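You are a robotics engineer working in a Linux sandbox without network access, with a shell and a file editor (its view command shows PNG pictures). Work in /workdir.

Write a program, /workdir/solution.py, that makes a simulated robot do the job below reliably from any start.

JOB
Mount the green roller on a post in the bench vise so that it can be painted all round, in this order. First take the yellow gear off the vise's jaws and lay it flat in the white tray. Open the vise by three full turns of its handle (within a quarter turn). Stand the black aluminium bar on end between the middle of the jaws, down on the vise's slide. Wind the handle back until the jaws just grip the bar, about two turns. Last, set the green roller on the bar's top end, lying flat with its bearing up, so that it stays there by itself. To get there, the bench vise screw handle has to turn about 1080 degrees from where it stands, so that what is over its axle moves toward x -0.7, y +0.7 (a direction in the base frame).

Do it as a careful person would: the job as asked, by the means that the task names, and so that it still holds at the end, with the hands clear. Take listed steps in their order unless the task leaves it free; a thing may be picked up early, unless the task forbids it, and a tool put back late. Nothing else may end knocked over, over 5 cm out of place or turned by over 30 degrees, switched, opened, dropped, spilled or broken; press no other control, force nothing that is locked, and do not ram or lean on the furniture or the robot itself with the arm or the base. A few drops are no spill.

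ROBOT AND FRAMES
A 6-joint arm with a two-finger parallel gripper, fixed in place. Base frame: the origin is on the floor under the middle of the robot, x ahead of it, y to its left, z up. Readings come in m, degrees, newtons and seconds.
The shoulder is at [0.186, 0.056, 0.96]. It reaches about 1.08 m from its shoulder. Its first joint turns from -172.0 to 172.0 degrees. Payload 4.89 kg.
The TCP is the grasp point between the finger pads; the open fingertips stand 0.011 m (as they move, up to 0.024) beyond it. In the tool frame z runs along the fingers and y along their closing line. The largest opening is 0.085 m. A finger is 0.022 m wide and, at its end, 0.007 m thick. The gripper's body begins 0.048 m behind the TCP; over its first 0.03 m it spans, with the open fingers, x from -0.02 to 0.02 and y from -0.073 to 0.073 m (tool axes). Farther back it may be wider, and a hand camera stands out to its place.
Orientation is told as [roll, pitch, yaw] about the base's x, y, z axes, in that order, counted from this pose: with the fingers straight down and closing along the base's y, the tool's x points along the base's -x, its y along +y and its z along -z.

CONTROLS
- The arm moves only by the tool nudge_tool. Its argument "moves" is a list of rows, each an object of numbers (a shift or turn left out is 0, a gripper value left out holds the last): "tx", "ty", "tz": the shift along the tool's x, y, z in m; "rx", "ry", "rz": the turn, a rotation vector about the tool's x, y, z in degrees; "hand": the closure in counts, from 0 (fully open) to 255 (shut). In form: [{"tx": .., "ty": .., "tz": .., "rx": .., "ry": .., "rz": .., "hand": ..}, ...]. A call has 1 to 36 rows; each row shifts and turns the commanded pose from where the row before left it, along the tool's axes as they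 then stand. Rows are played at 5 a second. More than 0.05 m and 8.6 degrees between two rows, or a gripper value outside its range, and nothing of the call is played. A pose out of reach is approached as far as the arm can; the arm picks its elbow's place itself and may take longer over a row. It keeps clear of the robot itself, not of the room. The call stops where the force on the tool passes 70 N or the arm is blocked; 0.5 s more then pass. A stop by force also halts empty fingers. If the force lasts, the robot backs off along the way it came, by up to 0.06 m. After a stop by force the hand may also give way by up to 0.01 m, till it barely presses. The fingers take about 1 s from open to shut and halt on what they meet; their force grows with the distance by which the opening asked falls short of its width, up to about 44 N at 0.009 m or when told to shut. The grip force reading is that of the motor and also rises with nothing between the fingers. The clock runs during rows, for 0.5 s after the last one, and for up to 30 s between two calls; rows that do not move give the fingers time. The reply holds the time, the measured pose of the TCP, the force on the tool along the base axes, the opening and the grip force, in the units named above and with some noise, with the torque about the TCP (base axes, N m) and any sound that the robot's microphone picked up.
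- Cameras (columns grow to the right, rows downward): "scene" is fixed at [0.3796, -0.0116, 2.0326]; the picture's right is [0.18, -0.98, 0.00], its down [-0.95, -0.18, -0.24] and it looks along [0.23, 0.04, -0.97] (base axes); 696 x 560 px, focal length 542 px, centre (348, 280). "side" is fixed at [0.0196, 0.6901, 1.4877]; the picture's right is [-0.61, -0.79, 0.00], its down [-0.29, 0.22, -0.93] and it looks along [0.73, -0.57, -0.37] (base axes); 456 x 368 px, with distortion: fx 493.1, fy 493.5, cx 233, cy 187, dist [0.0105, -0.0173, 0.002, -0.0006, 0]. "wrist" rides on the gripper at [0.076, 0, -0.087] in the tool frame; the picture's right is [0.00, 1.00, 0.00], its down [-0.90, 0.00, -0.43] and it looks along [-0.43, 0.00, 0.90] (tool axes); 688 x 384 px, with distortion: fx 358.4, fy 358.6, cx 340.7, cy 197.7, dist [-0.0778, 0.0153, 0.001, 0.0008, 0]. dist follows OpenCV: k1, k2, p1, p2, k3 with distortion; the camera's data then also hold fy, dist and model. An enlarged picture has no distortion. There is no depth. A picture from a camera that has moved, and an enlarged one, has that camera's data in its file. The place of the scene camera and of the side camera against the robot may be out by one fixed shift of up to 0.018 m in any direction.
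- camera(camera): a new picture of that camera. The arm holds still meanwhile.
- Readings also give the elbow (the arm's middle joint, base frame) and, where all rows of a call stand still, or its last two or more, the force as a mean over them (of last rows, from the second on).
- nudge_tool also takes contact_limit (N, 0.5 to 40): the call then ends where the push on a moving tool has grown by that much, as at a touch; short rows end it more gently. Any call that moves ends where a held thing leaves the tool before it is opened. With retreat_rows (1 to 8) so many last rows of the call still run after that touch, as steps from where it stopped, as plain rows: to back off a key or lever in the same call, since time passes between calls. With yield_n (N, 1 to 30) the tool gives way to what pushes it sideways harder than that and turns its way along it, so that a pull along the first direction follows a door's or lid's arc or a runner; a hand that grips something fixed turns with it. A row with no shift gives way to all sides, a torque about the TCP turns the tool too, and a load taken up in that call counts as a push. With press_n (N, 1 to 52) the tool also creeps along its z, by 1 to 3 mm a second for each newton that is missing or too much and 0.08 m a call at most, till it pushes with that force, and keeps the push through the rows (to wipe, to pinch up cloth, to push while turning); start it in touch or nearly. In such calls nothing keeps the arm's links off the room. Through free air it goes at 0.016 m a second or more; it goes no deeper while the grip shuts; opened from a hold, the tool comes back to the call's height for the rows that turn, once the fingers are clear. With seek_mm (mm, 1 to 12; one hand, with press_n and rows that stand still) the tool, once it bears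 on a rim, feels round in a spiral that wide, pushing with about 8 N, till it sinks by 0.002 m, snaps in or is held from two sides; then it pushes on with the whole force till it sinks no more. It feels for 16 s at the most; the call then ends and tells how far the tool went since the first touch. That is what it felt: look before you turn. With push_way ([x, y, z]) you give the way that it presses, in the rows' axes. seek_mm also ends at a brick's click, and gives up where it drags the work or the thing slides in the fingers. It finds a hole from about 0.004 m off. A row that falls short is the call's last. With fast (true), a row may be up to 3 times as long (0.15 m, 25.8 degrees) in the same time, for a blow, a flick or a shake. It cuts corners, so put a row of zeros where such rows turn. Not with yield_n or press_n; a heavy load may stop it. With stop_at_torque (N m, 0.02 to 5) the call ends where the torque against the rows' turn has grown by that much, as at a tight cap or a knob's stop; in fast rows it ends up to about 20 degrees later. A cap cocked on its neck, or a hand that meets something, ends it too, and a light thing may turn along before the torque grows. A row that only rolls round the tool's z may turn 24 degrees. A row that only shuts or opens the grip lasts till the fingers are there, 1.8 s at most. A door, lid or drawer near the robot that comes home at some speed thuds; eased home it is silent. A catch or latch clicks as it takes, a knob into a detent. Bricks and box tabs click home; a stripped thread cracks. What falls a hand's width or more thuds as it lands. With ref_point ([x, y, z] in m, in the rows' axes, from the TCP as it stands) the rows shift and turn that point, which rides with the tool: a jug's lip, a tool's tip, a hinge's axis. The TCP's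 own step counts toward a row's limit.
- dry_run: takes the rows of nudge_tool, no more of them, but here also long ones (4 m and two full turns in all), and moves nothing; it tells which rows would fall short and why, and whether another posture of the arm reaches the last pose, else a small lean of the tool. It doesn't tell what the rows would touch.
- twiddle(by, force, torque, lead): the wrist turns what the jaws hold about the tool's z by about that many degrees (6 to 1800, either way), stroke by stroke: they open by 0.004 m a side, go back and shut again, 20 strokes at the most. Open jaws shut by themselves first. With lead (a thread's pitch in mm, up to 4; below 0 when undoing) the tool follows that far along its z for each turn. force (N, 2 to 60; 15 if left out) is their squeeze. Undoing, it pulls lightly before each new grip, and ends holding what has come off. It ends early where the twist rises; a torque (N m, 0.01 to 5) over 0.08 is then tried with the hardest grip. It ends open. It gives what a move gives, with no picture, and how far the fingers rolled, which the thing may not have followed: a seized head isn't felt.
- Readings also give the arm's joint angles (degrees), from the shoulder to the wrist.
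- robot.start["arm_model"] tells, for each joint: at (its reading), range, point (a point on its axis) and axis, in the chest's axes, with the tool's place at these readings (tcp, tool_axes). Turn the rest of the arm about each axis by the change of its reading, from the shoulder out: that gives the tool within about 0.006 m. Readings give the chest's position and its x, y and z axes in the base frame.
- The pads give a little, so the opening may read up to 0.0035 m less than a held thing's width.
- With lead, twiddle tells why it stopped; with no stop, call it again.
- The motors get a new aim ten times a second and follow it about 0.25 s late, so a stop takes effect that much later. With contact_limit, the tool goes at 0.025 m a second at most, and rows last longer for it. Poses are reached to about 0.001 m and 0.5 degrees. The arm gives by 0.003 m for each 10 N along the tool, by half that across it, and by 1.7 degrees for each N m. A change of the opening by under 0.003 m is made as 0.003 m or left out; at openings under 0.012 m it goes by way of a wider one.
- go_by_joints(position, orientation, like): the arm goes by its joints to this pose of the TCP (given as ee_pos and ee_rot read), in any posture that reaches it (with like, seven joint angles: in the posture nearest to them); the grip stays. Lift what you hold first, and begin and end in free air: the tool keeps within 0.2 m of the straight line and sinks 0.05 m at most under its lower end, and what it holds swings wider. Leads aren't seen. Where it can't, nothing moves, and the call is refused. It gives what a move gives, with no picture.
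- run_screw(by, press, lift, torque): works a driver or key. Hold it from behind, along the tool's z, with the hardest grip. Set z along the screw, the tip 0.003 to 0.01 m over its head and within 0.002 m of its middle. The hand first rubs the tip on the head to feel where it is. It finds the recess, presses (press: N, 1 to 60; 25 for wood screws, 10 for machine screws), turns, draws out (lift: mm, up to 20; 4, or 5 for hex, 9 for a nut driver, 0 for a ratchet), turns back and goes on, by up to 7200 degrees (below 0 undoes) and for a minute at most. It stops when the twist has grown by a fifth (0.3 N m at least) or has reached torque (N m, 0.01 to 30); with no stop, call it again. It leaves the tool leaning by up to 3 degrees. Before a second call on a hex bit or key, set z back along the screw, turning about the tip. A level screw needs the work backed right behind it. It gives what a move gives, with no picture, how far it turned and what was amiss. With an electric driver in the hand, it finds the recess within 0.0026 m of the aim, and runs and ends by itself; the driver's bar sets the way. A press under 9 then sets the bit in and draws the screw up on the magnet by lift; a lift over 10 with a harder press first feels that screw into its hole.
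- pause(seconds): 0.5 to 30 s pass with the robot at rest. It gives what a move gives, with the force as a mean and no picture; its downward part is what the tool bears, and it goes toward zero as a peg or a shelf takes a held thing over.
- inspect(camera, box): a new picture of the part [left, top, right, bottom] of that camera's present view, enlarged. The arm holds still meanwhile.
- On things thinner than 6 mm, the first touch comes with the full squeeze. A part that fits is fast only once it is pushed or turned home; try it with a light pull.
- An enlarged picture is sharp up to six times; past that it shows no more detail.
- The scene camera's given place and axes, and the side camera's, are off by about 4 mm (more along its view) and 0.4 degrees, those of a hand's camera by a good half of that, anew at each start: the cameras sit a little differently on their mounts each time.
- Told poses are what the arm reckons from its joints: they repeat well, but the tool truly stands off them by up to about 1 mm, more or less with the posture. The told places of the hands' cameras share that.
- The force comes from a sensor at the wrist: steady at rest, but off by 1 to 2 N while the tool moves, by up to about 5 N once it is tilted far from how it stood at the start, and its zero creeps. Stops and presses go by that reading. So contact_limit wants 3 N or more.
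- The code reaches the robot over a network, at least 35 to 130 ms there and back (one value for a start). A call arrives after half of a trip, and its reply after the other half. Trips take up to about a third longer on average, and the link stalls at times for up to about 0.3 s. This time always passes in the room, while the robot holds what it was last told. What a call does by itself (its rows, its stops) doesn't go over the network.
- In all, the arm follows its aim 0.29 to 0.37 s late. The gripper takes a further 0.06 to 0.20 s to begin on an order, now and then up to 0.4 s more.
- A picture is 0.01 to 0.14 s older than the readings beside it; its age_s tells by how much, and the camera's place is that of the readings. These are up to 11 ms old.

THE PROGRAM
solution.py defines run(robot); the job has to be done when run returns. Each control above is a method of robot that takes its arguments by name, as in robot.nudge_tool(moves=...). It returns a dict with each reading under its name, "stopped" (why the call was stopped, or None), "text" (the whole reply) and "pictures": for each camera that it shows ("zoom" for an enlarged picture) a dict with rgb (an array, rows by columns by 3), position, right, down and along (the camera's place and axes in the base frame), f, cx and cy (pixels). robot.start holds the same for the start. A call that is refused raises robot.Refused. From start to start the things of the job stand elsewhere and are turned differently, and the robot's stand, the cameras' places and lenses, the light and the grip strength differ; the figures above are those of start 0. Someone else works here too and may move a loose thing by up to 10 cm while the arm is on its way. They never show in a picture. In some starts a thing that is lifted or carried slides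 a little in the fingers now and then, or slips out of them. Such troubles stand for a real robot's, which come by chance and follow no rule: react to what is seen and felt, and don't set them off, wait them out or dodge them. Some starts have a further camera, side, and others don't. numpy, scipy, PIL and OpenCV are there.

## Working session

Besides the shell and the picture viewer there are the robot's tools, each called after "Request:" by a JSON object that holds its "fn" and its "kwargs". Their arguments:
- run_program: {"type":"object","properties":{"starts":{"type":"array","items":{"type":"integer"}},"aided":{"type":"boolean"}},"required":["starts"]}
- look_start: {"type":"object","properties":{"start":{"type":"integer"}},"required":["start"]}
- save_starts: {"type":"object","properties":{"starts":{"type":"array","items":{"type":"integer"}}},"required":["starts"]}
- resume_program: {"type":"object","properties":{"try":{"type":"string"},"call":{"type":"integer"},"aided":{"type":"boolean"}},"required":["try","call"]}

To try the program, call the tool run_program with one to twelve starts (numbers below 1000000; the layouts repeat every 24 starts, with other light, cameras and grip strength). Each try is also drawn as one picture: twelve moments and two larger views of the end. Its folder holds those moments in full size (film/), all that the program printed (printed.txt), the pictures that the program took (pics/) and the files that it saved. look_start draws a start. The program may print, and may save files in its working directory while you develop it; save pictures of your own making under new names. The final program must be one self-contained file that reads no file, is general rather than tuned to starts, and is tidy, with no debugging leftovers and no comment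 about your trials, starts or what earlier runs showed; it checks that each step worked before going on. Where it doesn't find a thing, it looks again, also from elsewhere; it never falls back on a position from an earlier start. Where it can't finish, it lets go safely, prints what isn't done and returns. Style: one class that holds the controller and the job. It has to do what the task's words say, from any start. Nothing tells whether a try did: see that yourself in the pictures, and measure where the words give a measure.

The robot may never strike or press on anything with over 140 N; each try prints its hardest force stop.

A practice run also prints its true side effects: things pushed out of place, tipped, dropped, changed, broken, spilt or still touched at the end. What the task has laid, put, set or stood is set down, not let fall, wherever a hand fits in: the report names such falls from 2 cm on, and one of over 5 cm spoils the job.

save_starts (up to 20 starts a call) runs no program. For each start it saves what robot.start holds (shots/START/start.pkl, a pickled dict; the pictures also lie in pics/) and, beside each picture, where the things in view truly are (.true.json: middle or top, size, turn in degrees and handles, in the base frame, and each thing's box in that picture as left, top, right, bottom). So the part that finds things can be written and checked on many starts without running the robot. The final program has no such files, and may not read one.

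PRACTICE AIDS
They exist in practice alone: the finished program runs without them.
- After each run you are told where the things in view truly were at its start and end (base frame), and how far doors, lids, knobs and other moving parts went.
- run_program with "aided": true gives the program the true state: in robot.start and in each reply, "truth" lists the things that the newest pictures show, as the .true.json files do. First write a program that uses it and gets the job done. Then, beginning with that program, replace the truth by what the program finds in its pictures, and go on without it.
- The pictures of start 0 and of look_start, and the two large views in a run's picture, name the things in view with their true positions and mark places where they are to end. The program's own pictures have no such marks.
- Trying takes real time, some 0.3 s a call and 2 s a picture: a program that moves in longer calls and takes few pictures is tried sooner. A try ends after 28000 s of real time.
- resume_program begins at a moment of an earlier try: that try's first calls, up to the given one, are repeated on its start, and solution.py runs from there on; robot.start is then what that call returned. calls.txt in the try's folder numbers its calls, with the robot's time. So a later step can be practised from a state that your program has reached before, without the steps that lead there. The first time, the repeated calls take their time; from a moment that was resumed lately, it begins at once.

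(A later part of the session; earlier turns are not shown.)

```bash
cd /workdir && cat src/a_head.py src/b_geom.py src/c_motion.py
```

```text
"""Mount the green roller on a post in the bench vise.

Poses are 4 x 4 matrices in the vise frame: its origin lies on the floor under the
middle of the fixed jaw's face, x runs along the screw toward the handle, y toward
the back of the bench and z up.  Lengths are in m and angles in degrees.
"""
import itertools

import cv2
import numpy as np
from scipy.ndimage import map_coordinates
from scipy.optimize import least_squares
from scipy.spatial.transform import Rotation


class ViseJob:
    """The controller and the job."""

    # The arm.
    UPPER_ARM, FOREARM, SIDE_STEP, WRIST, TOOL = 0.425, 0.392, 0.134, 0.100, 0.242
    JOINTS = [0, 1, 3, 4, 5, 6]
    JOINT_LOW = np.array([-160.0, -25.0, 9.0, -60.0, 14.0, -171.0])
    JOINT_HIGH = np.array([160.0, 105.0, 152.0, 265.0, 160.0, 171.0])
    FINGERS_DOWN = np.diag([-1.0, 1.0, -1.0, 1.0])
    FULL_OPENING = 0.085
    CAMERA_AT, CAMERA_AIM = np.array([0.076, 0.0, -0.087]), np.array([-0.431, 0.0, 0.902])

    # The vise and the things.
    BENCH_EDGE, BENCH_Z, SLIDE_Z, AXLE_Z, JAW_Z = -0.0506, 0.885, 0.965, 0.970, 1.042
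    PITCH, PLATE = 0.004, 0.0055
    HANDLE_X, FINGER_LAG = 0.071, 12.0
    HANDLE_LENGTH, CRANK_RADIUS = 0.140, 0.090
    BAR_LENGTH, BAR_WIDTH = 0.120, 0.020
    GEAR_RADIUS, GEAR_DISC, GEAR_HEIGHT, HUB_RADIUS, TOOTH_DEPTH = 0.026, 0.008, 0.018, 0.009, 0.004
    ROLLER_RADIUS, ROLLER_HEIGHT, BEARING_TOP = 0.025, 0.016, 0.0225
    BEARING_RINGS = (0.011, 0.0087, 0.006, 0.00365)
    TRAY_HALF, TRAY_HEIGHT, TRAY_FLOOR = np.array([0.065, 0.055]), 0.040, 0.004
    GOOD_FIT = {"vise": 0.42, "tray": 0.72, "gear": 0.5, "roller": 0.5, "bar": 0.42, "pads": 0.8}

    # What stands fixed round the vise, as (name, lowest corner, highest corner).
    FIXTURES = [
        ("bench", (-1.10, -0.056, 0.0), (0.055, 0.70, BENCH_Z)),
        ("vise", (-0.125, -0.055, BENCH_Z), (0.023, 0.055, 0.925)),
        ("vise", (-0.138, -0.030, 0.920), (-0.018, 0.030, 0.983)),
        ("vise", (-0.080, -0.030, 0.970), (-0.025, 0.030, 1.036)),
        ("vise", (-0.040, -0.030, 1.010), (0.0, 0.030, JAW_Z)),
        ("vise", (-0.0055, -0.045, 1.017), (0.0, 0.045, JAW_Z)),
        ("printer", (-0.396, 0.079, BENCH_Z), (-0.070, 0.55, 0.927)),
        ("printer", (-0.309, 0.074, 0.920), (-0.291, 0.10, 0.938)),
        ("printer", (-0.189, 0.074, 0.920), (-0.171, 0.10, 0.938)),
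        ("printer", (-0.352, 0.096, 0.920), (-0.122, 0.38, 0.970)),
        ("printer", (-0.550, 0.230, BENCH_Z), (0.010, 0.45, 1.36)),
        ("overhead", (-0.315, 0.195, 1.05), (-0.240, 0.24, 1.20)),
        ("overhead", (-0.550, 0.150, 1.17), (-0.270, 0.24, 1.33)),
        ("printer", (-1.00, 0.085, BENCH_Z), (-0.541, 0.55, 1.48)),
        ("overhead", (-0.550, 0.100, 1.33), (-0.470, 0.55, 1.42)),
        ("chair", (-0.75, -0.57, 0.0), (-0.31, -0.42, 0.96)),
        ("chair", (-0.75, -0.50, 0.0), (-0.28, 0.0, 0.58)),
        ("floor", (0.05, -0.15, 0.0), (0.80, 0.70, 0.68)),
        ("wall", (-1.50, -1.50, 0.0), (-1.08, 0.70, 2.5)),
        ("wall", (-1.50, 0.60, 0.0), (1.50, 0.90, 2.5)),
    ]
    # The parts that the screw moves, with x counted from the moving jaw's face.
    SLIDING_PARTS = [
        ("vise", (-0.2175, -0.017, 0.929), (0.020, 0.017, SLIDE_Z)),
        ("vise", (0.0, -0.045, 1.017), (0.0055, 0.045, JAW_Z)),
        ("vise", (0.0, -0.030, 1.005), (0.042, 0.030, JAW_Z)),
        ("vise", (0.016, -0.030, 0.918), (0.058, 0.030, 1.010)),
        ("vise", (0.050, -0.022, 0.948), (0.084, 0.022, 0.992)),
    ]

    def __init__(self, robot):
        self.robot = robot
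        self.reading = robot.start
        self.shoulder = np.add(robot.start["chest position"], robot.start["arm_model"]["point"][0])
        self.vise = np.eye(4)       # the vise frame in the base frame
        self.first_gap = 0.016      # between the jaws, before the handle is turned
        self.handle_angle = 0.0     # from hanging down, rising as the vise opens
        self.style = None           # how the hand stands to push the handle round
        self.things = {}            # name: pose of the middle of its underside (bar: of its middle)
        self.held = None            # (name, its pose in the tool frame)
        self.upset = set()          # the names of things that may no longer lie level
        self.gear_on_hub = False    # whether the gear lies upside down
        self.post = None            # the middle of the bar's top end, once it stands
        self.vantages = []          # where the tool has stood for a look
        self.mounts = {"wrist": np.eye(4), "scene": np.eye(4)}      # corrections of the cameras' told poses
        self.random = np.random.default_rng(0)

    # ------------------------------------------------------------------ geometry

    @staticmethod
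    def turn(axis, degrees):
        """Turns about x (0), y (1) or z (2); an array of angles gives a stack of poses."""
        angle = np.radians(degrees)
        pose = np.tile(np.eye(4), np.shape(angle) + (1, 1))
        i, j = (axis + 1) % 3, (axis + 2) % 3
        pose[..., i, i] = pose[..., j, j] = np.cos(angle)
        pose[..., j, i] = np.sin(angle)
        pose[..., i, j] = -np.sin(angle)
        return pose

    @staticmethod
    def shift(x=0.0, y=0.0, z=0.0):
        """A shift; arrays give a stack of poses."""
        step = np.stack(np.broadcast_arrays(x, y, z), -1)
        pose = np.tile(np.eye(4), step.shape[:-1] + (1, 1))
        pose[..., :3, 3] = step
        return pose

    def motion(self, move, spin):
        """Poses from shifts and rotation vectors."""
        pose = self.shift(*np.moveaxis(move, -1, 0))
        pose[..., :3, :3] = Rotation.from_rotvec(spin, degrees=True).as_matrix()
        return pose

    @staticmethod
    def apply(pose, points):
        return np.asarray(points) @ np.swapaxes(pose[..., :3, :3], -1, -2) + pose[..., None, :3, 3]

    @staticmethod
    def grid(*ranges):
        """All combinations of values from the ranges, as one array for each range."""
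        return np.array(list(itertools.product(*ranges)), float).T

    @staticmethod
    def wrap(degrees, period=360.0):
        return (degrees + period / 2) % period - period / 2

    @staticmethod
    def yaw(pose, axis=0):
        return np.degrees(np.arctan2(pose[..., 1, axis], pose[..., 0, axis]))

    @staticmethod
    def difference(a, b):
        """The shift and the rotation vector that lead from pose a to pose b, in a's axes."""
        step = np.linalg.inv(a) @ b
        return step[..., :3, 3], Rotation.from_matrix(step[..., :3, :3]).as_rotvec(degrees=True)

    def attitude(self, heading, tilt):
        """Level fingers that lean from straight down toward the camera's side, which faces `heading`."""
        return self.turn(2, np.add(heading, 180.0)) @ self.turn(1, tilt) @ self.FINGERS_DOWN

    def line(self, corners, step=0.02, turn_step=6.0):
        """Poses along straight lines through the corners, without the first."""
        poses = []
        for a, b in zip(corners, corners[1:]):
            move, spin = self.difference(a, b)
            count = int(max(np.linalg.norm(move) / step, np.linalg.norm(spin) / turn_step)) + 1
            share = np.linspace(0, 1, count + 1)[1:, None]
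            poses.extend(a @ self.motion(share * move, share * spin))
        return np.array(poses)

    # ---------------------------------------------------------------- kinematics

    @property
    def tool_in_base(self):
        roll, pitch, yaw = self.reading["ee_rot"]
        return (self.shift(*self.reading["ee_pos"]) @ self.turn(2, yaw) @ self.turn(1, pitch)
                @ self.turn(0, roll) @ self.FINGERS_DOWN)

    @property
    def tool(self):
        return np.linalg.inv(self.vise) @ self.tool_in_base

    @property
    def joints(self):
        return np.array(self.reading["joint angles"], float)[self.JOINTS]

    @property
    def arm_base(self):
        return np.linalg.inv(self.vise) @ self.shift(*self.shoulder)

    def links(self, joints):
        """The frames of upper arm, forearm, first and second wrist link, and of the tool."""
        q = np.moveaxis(np.asarray(joints, float), -1, 0)
        upper = self.arm_base @ self.turn(2, q[0]) @ self.turn(1, q[1])
        fore = upper @ self.shift(z=self.UPPER_ARM) @ self.turn(1, q[2])
        wrist = fore @ self.shift(y=self.SIDE_STEP, z=self.FOREARM) @ self.turn(1, -q[3])
        hand = wrist @ self.shift(self.WRIST) @ self.turn(0, 90 - q[4])
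        tool = hand @ self.shift(z=-self.TOOL) @ self.turn(2, -q[5]) @ self.FINGERS_DOWN
        return upper, fore, wrist, hand, tool

    def solve_joints(self, poses):
        """Joint angles (elbow up) for tool poses, and whether each can be reached."""
        tool = np.linalg.inv(self.arm_base) @ poses
        x, y = np.moveaxis(tool[..., :2, 3] - self.TOOL * tool[..., :2, 2], -1, 0)
        side = np.arcsin(np.minimum(self.SIDE_STEP / np.hypot(x, y), 1))
        swing = self.wrap(np.degrees(np.arctan2(y, x) - side))
        hand = self.turn(2, -swing) @ tool @ self.FINGERS_DOWN @ self.shift(z=self.TOOL)
        pitch = np.degrees(np.arctan2(hand[..., 0, 2], hand[..., 2, 2]))
        bend = np.degrees(np.arcsin(np.clip(hand[..., 1, 2], -1, 1)))
        roll = -self.yaw(self.turn(0, bend) @ self.turn(1, -pitch) @ hand)
        ahead = hand[..., 0, 3] - self.WRIST * np.cos(np.radians(pitch))
        up = hand[..., 2, 3] + self.WRIST * np.sin(np.radians(pitch))
        a, b = self.UPPER_ARM, self.FOREARM
        elbow = np.arccos(np.clip((ahead ** 2 + up ** 2 - a * a - b * b) / (2 * a * b), -1, 1))
        lean = np.degrees(np.arctan2(ahead, up) - np.arctan2(b * np.sin(elbow), a + b * np.cos(elbow)))
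        elbow = np.degrees(elbow)
        q = np.stack([swing, lean, elbow, (lean + elbow - pitch + 76) % 360 - 76, bend + 90, roll], -1)
        return q, ((q > self.JOINT_LOW) & (q < self.JOINT_HIGH)).all(-1) & (self.off_mast(q) > 0)

    def off_mast(self, joints):
        """How far the first joint may swing before the arm meets the mast on its stand, or the mast's head."""
        swing, lean, elbow = np.moveaxis(joints[..., :3], -1, 0)
        wrist = self.UPPER_ARM * np.cos(np.radians(lean)) + self.FOREARM * np.cos(np.radians(lean + elbow))
        least = np.maximum(np.interp(lean, (25, 30, 40, 45, 50, 60), (-107, -110, -114, -119, -127, -148)),
                           np.interp(wrist, (0.49, 0.53, 0.62), (-150, -85, -65)))
        return np.minimum(swing - least, np.interp(lean, (-20, -10, 20), (75, 87, 124)) - swing)

    def strain(self, joints):
        """A cost that rises as joints near their limits."""
        spares = [joints - self.JOINT_LOW, self.JOINT_HIGH - joints, self.off_mast(joints)[..., None]]
        return 2 * np.exp(-np.concatenate(spares, -1).clip(0) / 6).sum(-1)

    # ---------------------------------------------------------------- collisions

    def gap_at(self, handle_angle):
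        return self.first_gap + self.PITCH * handle_angle / 360

    @property
    def jaw_gap(self):
        return self.gap_at(self.handle_angle)

    @staticmethod
    def beads(rods):
        """Rows of (x, y, z, radius) that fill rods given as (end, end, radius)."""
        rows = []
        for a, b, radius in rods:
            count = int(np.linalg.norm(np.subtract(b, a)) / max(1.2 * radius, 0.006)) + 2
            rows.append(np.c_[np.linspace(a, b, count), np.full(count, radius)])
        return np.vstack(rows)

    @staticmethod
    def fingertip(opening):
        """How far the fingertips stand beyond the TCP."""
        return 0.024 - 0.013 * ((opening - 0.009) / 0.076) ** 2

    def hand_beads(self, opening):
        """The fingers, their links, the body and the camera, in the tool frame."""
        y, tip = opening / 2, self.fingertip(opening)
        knuckle = (0.056 + min(0.007, 0.16 * opening), -0.064 - 0.3 * opening)
        rods = [((x, y + 0.0035, tip - 0.0035), (x, y + 0.0035, tip - 0.034), 0.0035)
                for x in (-0.0075, 0, 0.0075)]
        for s in (-1, 1):
            rods += [((0.0045 * s, y + 0.0095, tip - 0.010), (0.0045 * s, y + 0.0095, tip - 0.036), 0.0035),
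                     ((0.008 * s, y + 0.008, tip - 0.046), (0.008 * s, y + 0.022, tip - 0.054), 0.0075),
                     ((0.007 * s, y + 0.022, tip - 0.054), (0.007 * s, *knuckle), 0.008),
                     ((0.013 * s, y + 0.007, tip - 0.044), (0.013 * s, 0.013, -0.080), 0.007)]
        rods += [((0, *knuckle), (0, 0.030, -0.095), 0.012), ((0, 0.012, -0.064), (0, 0.024, -0.085), 0.017)]
        finger = self.beads(rods)
        body = self.beads([((0, 0, -0.125), (0, 0, -0.20), 0.046),
                           ((-0.048, -0.022, -0.089), (-0.048, 0.022, -0.089), 0.011),
                           ((-0.045, -0.020, -0.113), (-0.045, 0.020, -0.113), 0.016),
                           ((0.081, -0.005, -0.100), (0.081, 0.005, -0.100), 0.024)])
        return np.vstack([finger, finger * (1, -1, 1, 1), body])

    def disc(self, name):
        """The radius of the gear or the roller, and the heights of its rim's lower and upper edge."""
        if name == "roller":
            return self.ROLLER_RADIUS, 0.0, self.ROLLER_HEIGHT
        low = (self.GEAR_HEIGHT - self.GEAR_DISC) * self.gear_on_hub
        return self.GEAR_RADIUS, low, low + self.GEAR_DISC

    def width(self, name):
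        """The width of a thing where it is gripped: the gear is taken by its hub, if that is on top."""
        if name == "bar":
            return self.BAR_WIDTH
        return 2 * (self.HUB_RADIUS if name == "gear" and not self.gear_on_hub else self.disc(name)[0])

    def thing_beads(self, name):
        if name == "bar":
            end = self.BAR_LENGTH / 2 - 0.005
            return self.beads([((-end, y, z), (end, y, z), 0.006)
                               for y in (-0.005, 0.005) for z in (-0.005, 0.005)])
        radius, low, high = self.disc(name)
        half = (high - low) / 2
        ring = self.apply(self.turn(2, np.arange(0, 360, 20)), [(radius - half, 0, low + half)])[:, 0]
        return np.c_[np.vstack([ring, (0, 0, half)]), np.full(len(ring) + 1, half)]

    def arm_beads(self, frames):
        """The beads of each arm link for the frames that `links` gives, with room to spare."""
        side = self.SIDE_STEP
        shapes = [[((0, side, 0.1), (0, side, self.UPPER_ARM), 0.072)],
                  [((0, side, 0), (0, 0, 0), 0.075), ((0, 0.007, 0), (0, 0.007, self.FOREARM), 0.058)],
                  [((0, -side - 0.01, 0), (0, 0, 0), 0.06), ((-0.02, 0, 0), (self.WRIST, 0, 0), 0.06)],
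                  [((0, 0, 0.02), (0, 0, -0.06), 0.058)]]
        return [self.place(frame, self.beads(rods)) for frame, rods in zip(frames, shapes)]

    def place(self, poses, beads):
        points = self.apply(poses, beads[:, :3])
        return np.concatenate([points, np.broadcast_to(beads[:, 3:], points.shape[:-1] + (1,))], -1)

    def obstacles(self, skip=()):
        """Boxes as (pose, lowest corner, highest corner)."""
        boxes = [(name, np.eye(4), low, high) for name, low, high in self.FIXTURES]
        boxes += [(name, self.shift(self.jaw_gap), low, high) for name, low, high in self.SLIDING_PARTS]
        handle = self.shift(self.jaw_gap + self.HANDLE_X, 0, self.AXLE_Z) @ self.turn(0, self.handle_angle)
        boxes.append(("handle", handle, (-0.008, -0.008, -self.HANDLE_LENGTH - 0.005), (0.008, 0.008, 0.025)))
        for name, pose in self.things.items():
            if name == "tray":
                (x, y), top, wall = self.TRAY_HALF, self.TRAY_HEIGHT, 0.004
                boxes += [(name, pose @ self.turn(2, angle), (a - wall, -b, 0), (a, b, top))
                          for angle, a, b in ((0, x, y), (90, y, x), (180, x, y), (270, y, x))]
            elif name == "bar":
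                half = np.array([self.BAR_LENGTH, self.BAR_WIDTH, self.BAR_WIDTH]) / 2
                boxes.append((name, pose, -half, half))
            else:
                radius, _, top = self.disc(name)
                boxes += [(name, pose @ self.turn(2, angle), (-radius, -0.42 * radius, 0), (radius, 0.42 * radius, top))
                          for angle in (0, 45, 90, 135)]
                boxes.append((name, pose, (-0.01, -0.01, 0), (0.01, 0.01, self.BEARING_TOP)))
        return [box[1:] for box in boxes if box[0] not in skip]

    def overhangs(self, beads, skip):
        """For each obstacle, how far the beads' middles lie outside it along each of its axes, and its top."""
        points = np.ascontiguousarray(beads.reshape(-1, 4)[:, :3].T, np.float32)
        for pose, low, high in self.obstacles(skip):
            axes, half = pose[:3, :3], np.subtract(high, low) / 2
            middle = np.add(low, high) / 2 + pose[:3, 3] @ axes
            outside = np.float32(axes.T) @ points
            outside -= np.float32(middle[:, None])
            np.abs(outside, out=outside)
            outside -= np.float32(half[:, None])
            yield np.maximum(outside, 0, out=outside), axes, axes[2] @ middle + np.abs(axes[2]) @ half

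    def distance(self, beads, skip=()):
        """How far each set of beads stays from the obstacles."""
        squares = np.inf
        for outside, _, _ in self.overhangs(beads, skip):
            squares = np.minimum(squares, np.einsum("ij,ij->j", outside, outside))
        return (np.sqrt(squares).reshape(beads.shape[:-1]) - beads[..., 3]).min(-1)

    def rise_needed(self, beads, skip=()):
        """How far each set of beads must be raised to pass over what lies below or just beside it."""
        heights, radii = beads.reshape(-1, 4)[:, 2:].T
        ground = np.zeros(len(heights))
        for outside, axes, top in self.overhangs(beads, skip):
            aside = np.linalg.norm(outside[np.abs(axes[2]) < 0.1], axis=0)
            ground[(aside < radii + 0.007) & (ground < top)] = top
        return (ground + radii - heights).reshape(beads.shape[:-1]).max(-1)

    def clearance(self, joints, opening, held=None, skip=()):
        """How far arm, hand and load stay from the room and from the robot's own body."""
        frames = self.links(joints)
        hand = self.hand_beads(opening)
        if held:
            hand = np.vstack([hand, self.place(held[1], self.thing_beads(held[0]))])
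            skip = (*skip, held[0])
        arm = self.arm_beads(frames)
        room = self.distance(np.concatenate([*arm, self.place(frames[-1], hand)], -2), skip)
        ball = self.place(frames[-1], np.array([(0, 0, -0.045, 0.085), (0.07, 0, -0.10, 0.035)]))
        column = self.place(self.arm_base + 0 * frames[0], self.beads([((0, 0, 0), (0, 0, -0.3), 0.12)]))
        body = np.concatenate([arm[0], arm[1], column], -2)
        apart = np.linalg.norm(ball[..., :, None, :3] - body[..., None, :, :3], axis=-1)
        own = (apart - ball[..., :, None, 3] - body[..., None, :, 3]).min((-1, -2))
        return np.minimum(room, own + 0.02)

    def room_at(self, poses, opening, held=None, skip=()):
        """The clearance at tool poses; -1 where they are out of reach."""
        joints, reached = self.solve_joints(poses)
        room = np.full(reached.shape, -1.0)
        if reached.any():
            room[reached] = self.clearance(joints[reached], opening, held, skip)
        return room

    def room_along(self, poses, opening, held=None, skip=()):
        """The least clearance along a path; -1 if the arm cannot follow it smoothly."""
        joints, reached = self.solve_joints(poses)
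        if not reached.all() or (len(poses) > 1 and np.abs(np.diff(joints, axis=0)).max() > 30):
            return -1.0
        return self.clearance(joints, opening, held, skip).min()

    # -------------------------------------------------------------------- motion

    @property
    def opening(self):
        return float(np.clip(self.reading["finger_gap"], 0, self.FULL_OPENING))

    def play(self, poses, **options):
        """Lead the tool through the poses; gives the reason if it was stopped."""
        for first in range(0, len(poses), 36):
            part = np.concatenate([[self.tool], poses[first:first + 36]])
            steps = np.hstack(self.difference(part[:-1], part[1:]))
            rows = [dict(zip(("tx", "ty", "tz", "rx", "ry", "rz"), map(float, step))) for step in steps]
            self.reading = self.robot.nudge_tool(moves=rows, **options)
            if self.reading["stopped"]:
                return self.reading["stopped"]
            move, spin = self.difference(self.tool, part[-1])
            if np.linalg.norm(move) > 0.006 or np.linalg.norm(spin) > 2.5:
                return "the arm fell short"
        return None

    def move(self, *corners, step=0.02, **options):
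        return self.play(self.line([self.tool, *corners], step), **options)

    def set_hand(self, opening):
        counts = int(round(255 * (1 - np.clip(opening / self.FULL_OPENING, 0, 1))))
        self.reading = self.robot.nudge_tool(moves=[{"hand": counts}, {"hand": counts}])

    def joint_path(self, corners, step, turn_step):
        """Joint angles along straight lines in joint space, with short steps of the tool."""
        path = []
        for a, b in zip(corners, corners[1:]):
            poses = self.links(np.linspace(a, b, 21))[-1]
            move, spin = (np.linalg.norm(part, axis=1).max() for part in self.difference(poses[:-1], poses[1:]))
            count = int(20 * max(move / step, spin / turn_step)) + 1
            path.extend(np.linspace(a, b, count + 1)[1:])

    def route(self, goal):
        """Corners in joint space that lead through free air to the goal, found by growing ways from both ends."""
        ends = np.array([self.joints, goal])
        tips = self.links(ends)[-1][:, :3, 3]
        spare = self.clearance(ends, self.opening, self.held) - 0.003
        least_swing = min(2.0, self.off_mast(ends).min() - 1)
        margin = 0.03

        def free(a, b):
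            path = self.joint_path([a, b], 0.015, 6.0)
            away = np.linalg.norm(self.links(path)[-1][:, None, :3, 3] - tips, axis=-1)
            needed = np.minimum(margin, (spare + 0.15 * away).min(1))
            return (self.off_mast(path).min() > least_swing
                    and (self.clearance(path, self.opening, self.held) > needed).all())

        def shorten(corners):
            reach = next(k for k in range(len(corners) - 1, 0, -1) if k == 1 or free(corners[0], corners[k]))
            return [corners[0]] + (shorten(corners[reach:]) if reach < len(corners) - 1 else [corners[-1]])

        if free(*ends):
            return list(ends)
        trees = [[ends[0]]], [[ends[1]]]
        for attempt in range(2000):
            margin = np.interp(attempt, (200, 800), (0.03, 0.01))
            own, other = trees[attempt % 2], trees[1 - attempt % 2]
            via = own[self.random.integers(len(own))][-1]
            via = via + self.random.uniform(0, 0.6) * (other[0][0] - via) - (0, self.random.uniform(0, 20), 0, 0, 0, 0)
            via = via + self.random.normal(0, self.random.uniform(0, min(40, attempt)), 6) * (0.5, 0.5, 1, 1, 1, 1)
            via = np.clip(via, self.JOINT_LOW, self.JOINT_HIGH)
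            ways = [min(tree, key=lambda way: np.abs(way[-1] - via).sum()) for tree in trees]
            joined = [free(way[-1], via) for way in ways]
            if all(joined):
                return shorten(ways[0] + [via] + ways[1][::-1])
            for tree, way in itertools.compress(zip(trees, ways), joined):
                tree.append(way + [via])
        raise RuntimeError("found no free way for the arm")

    def free_path(self, pose):
        """Tool poses that lead through free air to the pose."""
        goal, reached = self.solve_joints(pose)
        if not reached:
            raise RuntimeError("a pose is out of reach")
        return self.links(self.joint_path(self.route(goal), 0.04, 7.5))[-1]

    def travel(self, pose):
        for _ in range(3):
            stopped = self.play(self.free_path(pose))
            if not stopped:
                return
            if "fell short" not in stopped and "left the tool" not in stopped:
                break
        raise RuntimeError(f"the arm did not get through ({stopped})")
```

```bash
cd /workdir && cat src/d_plan.py
```

```text
    # ------------------------------------------------------------ grips and ways

    def grip_opening(self, name, spare):
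        return min(self.width(name) + 2 * spare, self.FULL_OPENING)

    def pinch(self, name, point, heading, tilt, roll=0.0):
        """Tool poses whose pads close round `point` with their lowest corner level with it."""
        tip, lean = self.fingertip(self.width(name)), np.radians(tilt)
        drop = tip * np.cos(lean) + 0.011 * np.abs(np.sin(lean))
        ahead = (tip - 0.005) * np.sin(lean) - 0.006 * np.clip(np.divide(tilt, 45), -1, 1) * np.cos(lean)
        return (self.shift(*np.moveaxis(point, -1, 0)) @ self.turn(2, heading) @ self.turn(0, roll)
                @ self.shift(-ahead, 0, drop) @ self.attitude(0, tilt))

    def viewpoint(self, pose, point, distance=0.23):
        """Tool poses, turned like `pose`, from which the hand's camera looks at the point."""
        ahead = self.CAMERA_AT + np.multiply.outer(distance, self.CAMERA_AIM)
        return self.shift(*point) @ self.shift(*-pose[..., :3, 3].T) @ pose @ self.shift(*-ahead.T)

    def carry_path(self, start, end, held, spin):
        """A low way for a load between two tool poses, on which it turns by `spin` about the vertical.

        The load goes along a straight line as seen from above, and no higher than it must.
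        """
        name, grip = held
        first, last = (start @ grip)[:3, 3], (end @ grip)[:3, 3]
        tip_over = self.difference(start, self.turn(2, -spin) @ end)[1]
        count = int(max(np.linalg.norm(last - first) / 0.02, (abs(spin) + np.linalg.norm(tip_over)) / 6)) + 3
        share = np.linspace(0, 1, count)[:, None]
        poses = np.tile(np.eye(4), (count, 1, 1))
        poses[:, :3, :3] = start[:3, :3] @ Rotation.from_rotvec(share * tip_over, degrees=True).as_matrix()
        poses = self.turn(2, share[:, 0] * spin) @ poses
        poses[:, :3, 3] = first + share * (last - first) - (poses @ grip)[:, :3, 3]
        beads = np.vstack([self.hand_beads(self.width(name)), self.place(grip, self.thing_beads(name))])
        height = poses[:, 2, 3] + self.rise_needed(self.place(poses, beads), (name, "overhead")) + 0.016
        steps = np.abs(np.arange(count) - np.arange(count)[:, None])
        poses[:, 2, 3] = (height - 0.018 * np.maximum(steps - 1, 0)).max(1)
        return poses

    def way(self, start, end, held):
        """The carry path that turns the short way round if it can, else the long way, or None."""
        spin = self.wrap(self.yaw(end, 1) - self.yaw(start, 1))
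        lift, opening = self.shift(z=0.004), self.width(held[0])
        for spin in (spin, spin - np.copysign(360, spin), 0)[:3 if abs(spin) > 60 else 1]:
            path = self.carry_path(start, end, held, spin)
            rise, fall = self.line([path[0], lift @ start], 0.008), self.line([path[-1], lift @ end], 0.008)
            if (self.room_along(path, opening, held) > 0.004 and self.room_along(fall, opening, held) > 0.0003
                    and self.room_along(rise, opening, held, tuple(self.things)) > 0.0003):
                return path
        return None

    def rate(self, poses, name, spare):
        """The cost of standing at tool poses with the fingers round a thing: infinite if they cannot."""
        opening = self.grip_opening(name, spare)
        room = self.room_at(poses, opening, skip=(name, "bench"))
        fits = room > 0.001
        for lift, needed in ((0.0, 0.0), (0.015, 0.001), (0.035, 0.001)):
            fits[fits] = self.room_at(self.shift(z=lift) @ poses[fits], opening, skip=(name,)) > needed
        cost = 4 * np.exp(-room.clip(0) / 0.004) + self.strain(self.solve_joints(poses)[0])
        return np.where(fits, cost, np.inf)

    def rate_grasps(self, poses, name):
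        """The cost of grasps, with that of the look at the thing that goes before."""
        cost = self.rate(poses, name, 0.003)
        fits = np.isfinite(cost)
        views = self.viewpoint(poses[fits], self.things[name][:3, 3])
        fits[fits] = self.room_at(views, self.FULL_OPENING) > 0.010
        steepness = -(poses[:, 2, :3] @ self.CAMERA_AIM)
        return np.where(fits, cost + 3 * (1 - steepness), np.inf)

    def choose(self, name, costs, grasps, releases):
        """The cheapest grasp and release that have a way between them, as (grasp, way, release); or None."""
        wrist_travel = np.abs(self.solve_joints(grasps)[0] - self.solve_joints(releases)[0])[:, 3:].sum(1)
        for index in np.argsort(costs + wrist_travel / 120)[:min(150, np.isfinite(costs).sum())]:
            grasp, release = grasps[index], releases[index]
            path = self.way(grasp, release, (name, np.linalg.inv(grasp) @ self.things[name]))
            if path is not None:
                return grasp, path, release
        return None

    def plan_disc(self, name, spots, spot_costs):
        """How to take the gear or the roller so that it can be laid flat at one of the spots."""
        lift = np.array([0, 0, self.GEAR_DISC + 0.001 if name == "gear" else 0.002])
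        headings = np.arange(0, 360, 7.5)
        options = []
        for tilt in (-46, -41, -35, -28, -20, -10, 0, 10, 20, 28, 35, 41, 46, 51, 56, 61):
            grasps = self.things[name] @ self.pinch(name, lift, headings, tilt)
            releases = self.pinch(name, spots[:, None] + lift, headings, tilt).reshape(-1, 4, 4)
            take = self.rate_grasps(grasps, name)
            leave = self.rate(releases, name, 0.004) + np.repeat(spot_costs, len(headings))
            i, j = np.array(list(itertools.product(np.argsort(take)[:24:3], np.argsort(leave)[:6]))).T
            options.append((take[i] + leave[j] + abs(tilt) / 60, grasps[i], releases[j]))
        return self.choose(name, *map(np.concatenate, zip(*options)))

    def spots(self, name):
        """Places for the roller on the post or for the gear in the tray, where those near a wall cost more."""
        if name == "roller":
            return self.post[None], np.zeros(1)
        free = self.TRAY_HALF - self.GEAR_RADIUS - 0.012
        shares = np.array(list(itertools.product((-1, -0.5, 0, 0.5, 1), repeat=2)))
        spots = np.c_[shares * free, np.full(len(shares), self.TRAY_FLOOR)]
        return self.apply(self.things["tray"], spots), 1.5 * (shares ** 2).sum(1)

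    def free_spots(self, name):
        """The most open places on the bench for the gear or the roller, and their costs."""
        poses, costs = (part[::24] for part in self.parking_places(name))
        best = np.argsort(costs)[:6]
        return poses[best, :3, 3], costs[best]

    def bar_grasps(self, offsets, tilts, heights, rolls=(0,)):
        """Grasps of the lying bar, the bar's pose for each with x toward its far end, and their costs."""
        bar = self.things["bar"]
        end, facing, offset, tilt, height, roll = np.array(list(itertools.product(
            (0, 180), (0, 180), offsets, tilts, heights, rolls))).T
        lying = self.shift(*bar[:3, 3]) @ self.turn(2, self.yaw(bar) + end)
        points = (lying @ self.shift(-offset, 0, height - self.BAR_WIDTH / 2))[:, :3, 3]
        poses = self.pinch("bar", points, self.yaw(lying) + facing, tilt, roll)
        return poses, lying, self.rate_grasps(poses, "bar") + 200 * height + np.abs(roll) / 8

    def standing_bar(self, heading):
        """The bar's pose on the slide, its x axis down and its z axis toward `heading`."""
        middle = self.shift(self.jaw_gap / 2, 0, self.SLIDE_Z + self.BAR_LENGTH / 2)
        return middle @ self.turn(2, heading) @ self.turn(1, 90)

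    def plan_bar(self):
        """How to take the lying bar by one end so that it can be stood between the jaws."""
        grasps, lying, take = self.bar_grasps((0.032, 0.042), np.arange(-50, 61, 10), (0.002, 0.006))
        options = []
        for heading, across in ((90, 0), (270, 0), (0, 2), (180, 2)):
            releases = self.standing_bar(heading) @ np.linalg.inv(lying) @ grasps
            options.append((take + self.rate(releases, "bar", 0.006) + across, grasps, releases))
        return self.choose("bar", *map(np.concatenate, zip(*options)))

    def plan_bar_shift(self, plan_next):
        """How to draw the bar out to an open part of the bench, from where the next thing can be done with it."""
        bar = self.things["bar"]
        grasps, _, take = self.bar_grasps((0.0, 0.025, 0.048), (-30, -15, 0, 15, 30, 45), (0.003, 0.008, 0.012),
                                          (-34, -27, -20, -13, -7, 0, 7, 13, 20, 27, 34))
        goals = [self.shift(x, y, bar[2, 3]) @ self.turn(2, self.yaw(bar) + spin)
                 for x in (-0.30, -0.34, -0.38) for y in (0.0, -0.015) for spin in (0, -25, 25, -50, 50, -75, 75)]
        effort = [np.linalg.norm(move) / 0.1 + abs(spin[2]) / 40
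                  for move, spin in (self.difference(bar, goal) for goal in goals)]
        for index in np.argsort(effort):
            goal = goals[index]
            if self.distance(self.place(goal, self.thing_beads("bar")), ("bar", "bench")) < 0.02:
                continue
            self.things["bar"] = goal
            useful = plan_next() is not None
            self.things["bar"] = bar
            if not useful:
                continue
            releases = goal @ np.linalg.inv(bar) @ grasps
            costs = take + self.rate(releases, "bar", 0.004)
            for best in np.argsort(costs)[:min(40, np.isfinite(costs).sum())]:
                track = self.shift(z=0.004) @ self.line([grasps[best], releases[best]], 0.008)
                if self.room_along(track, self.BAR_WIDTH, ("bar", np.linalg.inv(grasps[best]) @ bar)) > 0.0005:
                    return grasps[best], track, releases[best], False
        return None

    def rake_poses(self, ahead, askew):
        """Poses of the bar whose lower end, going ahead, is about to bear on the tray's nearer wall; and their costs.

        It bears in line with the tray's middle, or so far beside that a push turns back a tray that stands askew.
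        """
        tray, sense = self.things["tray"], np.sign(ahead[0])
        outward = self.turn(2, -0.6 * askew)[:3, :3] @ ahead * sense
        shares = outward @ tray[:3, :2] / (self.TRAY_HALF - 0.004 * (sense > 0))
        normal = tray[:3, np.abs(shares).argmax()] * np.sign(shares[np.abs(shares).argmax()])
        aside, height, heading, dip, flip = self.grid(np.arange(-0.015, 0.016, 0.005), (0.018, 0.026, 0.032),
                                                      range(120, 181, 5), (35, 40, 45), (0, 180))
        spots = tray[:3, 3] + outward / np.abs(shares).max() + np.outer(aside, np.cross(normal, (0, 0, 1)))
        bars = (self.shift(z=height) @ self.turn(2, heading) @ self.turn(1, dip)
                @ self.shift(-self.BAR_LENGTH / 2) @ self.turn(0, flip))
        edges = self.apply(bars, self.grid(np.arange(0, 0.061, 0.001), (-0.01, 0.01), (-0.01, 0.01)).T)
        lead = np.where(edges[..., 2] < self.TRAY_HEIGHT, sense * edges @ normal, -np.inf).argmax(1)
        bars = self.shift(*(spots - 0.01 * ahead - edges[np.arange(len(bars)), lead] * (1, 1, 0)).T) @ bars
        free = self.distance(self.place(bars, self.thing_beads("bar")), ("bar", "bench")) > 0.002
        return bars[free], (200 * height + 600 * np.abs(aside))[free]

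    def plan_stroke(self, goal):
        """How to take the bar by one end and bring the tray nearer to the goal with the other; or None.

        A drawn tray comes corner first, so a draw ends with a sweep to the front that squares it up again.
        """
        step = (goal - self.things["tray"])[:3, 3]
        ahead, length = step / np.linalg.norm(step), min(np.linalg.norm(step), 0.1)
        bars, costs = self.rake_poses(ahead, self.wrap(self.yaw(self.things["tray"]) - self.yaw(goal), 180))
        grasps, lying, take = self.bar_grasps((0.05,), (-80, -70, -60, 60, 70, 80), (0.002,))
        grasps, lying, take = (part[np.isfinite(take)] for part in (grasps, lying, take))
        legs = 0 * ahead, (length + 0.01) * ahead, np.array([0.015, -0.028, 0]) * (ahead[0] > 0), -0.01 * ahead
        poses = self.shift(*np.cumsum(legs, 0).T)[:, None, None] @ bars[:, None] @ np.linalg.inv(lying) @ grasps
        joints, reached = self.solve_joints(poses)
        costs = np.where(reached.all(0), costs[:, None] + take + self.strain(joints).max(0), np.inf)
        for best in np.argsort(costs, None)[:min(40, np.isfinite(costs).sum())]:
            i, j = np.unravel_index(best, costs.shape)
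            held = "bar", np.linalg.inv(grasps[j]) @ self.things["bar"]
            stroke = self.line(poses[:, i, j], 0.005)
            if self.room_along(stroke, self.BAR_WIDTH, held, ("tray", "gear")) > 0.002:
                path = self.way(grasps[j], poses[0, i, j], held)
                if path is not None:
                    return grasps[j], path, stroke
        return None

    def goals(self, name):
        """The poses in which a thing is where the job wants it, and their costs."""
        if name == "bar":
            return self.standing_bar(np.array([90, 270, 0, 180])), np.array([0, 0, 2, 2])
        spots, costs = self.spots(name)
        spins = self.turn(2, np.arange(0, 360, 7.5))
        return (self.shift(*spots.T)[:, None] @ spins).reshape(-1, 4, 4), np.repeat(costs, len(spins))

    def parking_places(self, name):
        """Poses on the open bench in which a thing can be laid aside, and their costs."""
        x, y, spin = self.grid(np.arange(-0.25, -0.50, -0.03), (-0.01, 0.01, 0.03), range(0, 360, 15))
        poses = self.shift(x, y, self.BENCH_Z + self.BAR_WIDTH / 2 * (name == "bar")) @ self.turn(2, spin)
        room = self.distance(self.place(poses, self.thing_beads(name)), (name, "bench"))
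        free = (room > 0.01) & ~self.in_tray(poses[:, :3, 3])
        return poses, np.where(free, 10 * np.exp(-room.clip(0) / 0.02), np.inf)

    def plan_release(self, goals, costs):
        """The way that brings the load to the best of the goals, and the tool's pose there; or None."""
        name, grip = self.held
        releases = goals @ np.linalg.inv(grip)
        move, spin = (np.linalg.norm(part, axis=1) for part in self.difference(self.tool, releases))
        costs = costs + self.rate(releases, name, 0.004) + move / 0.1 + spin / 20
        releases = releases[np.argsort(costs)[:min(60, np.isfinite(costs).sum())]]
        for release in releases:
            path = self.way(self.tool, release, self.held)
            if path is not None:
                return path, release
        for release in releases:
            above = self.way(release, release, self.held)
            if above is not None:
                return self.free_path(above[-1]), release
        return None

    def crank_poses(self, style, angles, back=0.0):
        """Tool poses that put the shut fingertips just through the plane in which the handle turns.

        The style is (heading, sway, tilt, roll); the sway keeps the wrist on a narrower round than the fingers.
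        """
        heading, sway, tilt, roll = style
        across, down = np.sin(np.radians(angles)), np.cos(np.radians(angles))
        attitude = self.attitude(180 + heading - sway * across, tilt) @ self.turn(2, roll)
        crossing = self.shift(self.gap_at(angles) + self.HANDLE_X + back, self.CRANK_RADIUS * across,
                              self.AXLE_Z - self.CRANK_RADIUS * down)
        return crossing @ attitude @ self.shift(z=0.013 / np.abs(attitude[..., 0, 2]) - self.fingertip(0))

    def plan_crank(self):
        """The style, near to square on and far from the arm's limits, in which the fingers go round the axle."""
        styles = np.array(list(itertools.product(range(-48, 49, 8), (0, 10, 20), range(52, 109, 8), (0, 90, -90, 180))))
        angles, backs = np.r_[0:361:15, 720:1081:15], np.repeat((0.0, 0.04), 25)
        rings = self.crank_poses(styles.T[..., None], angles, backs)
        joints, reached = self.solve_joints(rings)
        cost = (np.hypot(styles[:, 0], styles[:, 2] - 76) / 20 + styles[:, 1] / 20 + np.abs(styles[:, 3]) / 300
                + self.strain(joints).max(1))
        for index in np.argsort(np.where(reached.all(1), cost, np.inf))[:reached.all(1).sum()]:
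            if self.room_along(rings[index], 0.0, skip=("handle",)) > 0.008:
                return styles[index]
        raise RuntimeError("the hand cannot go round the handle's axle")
```

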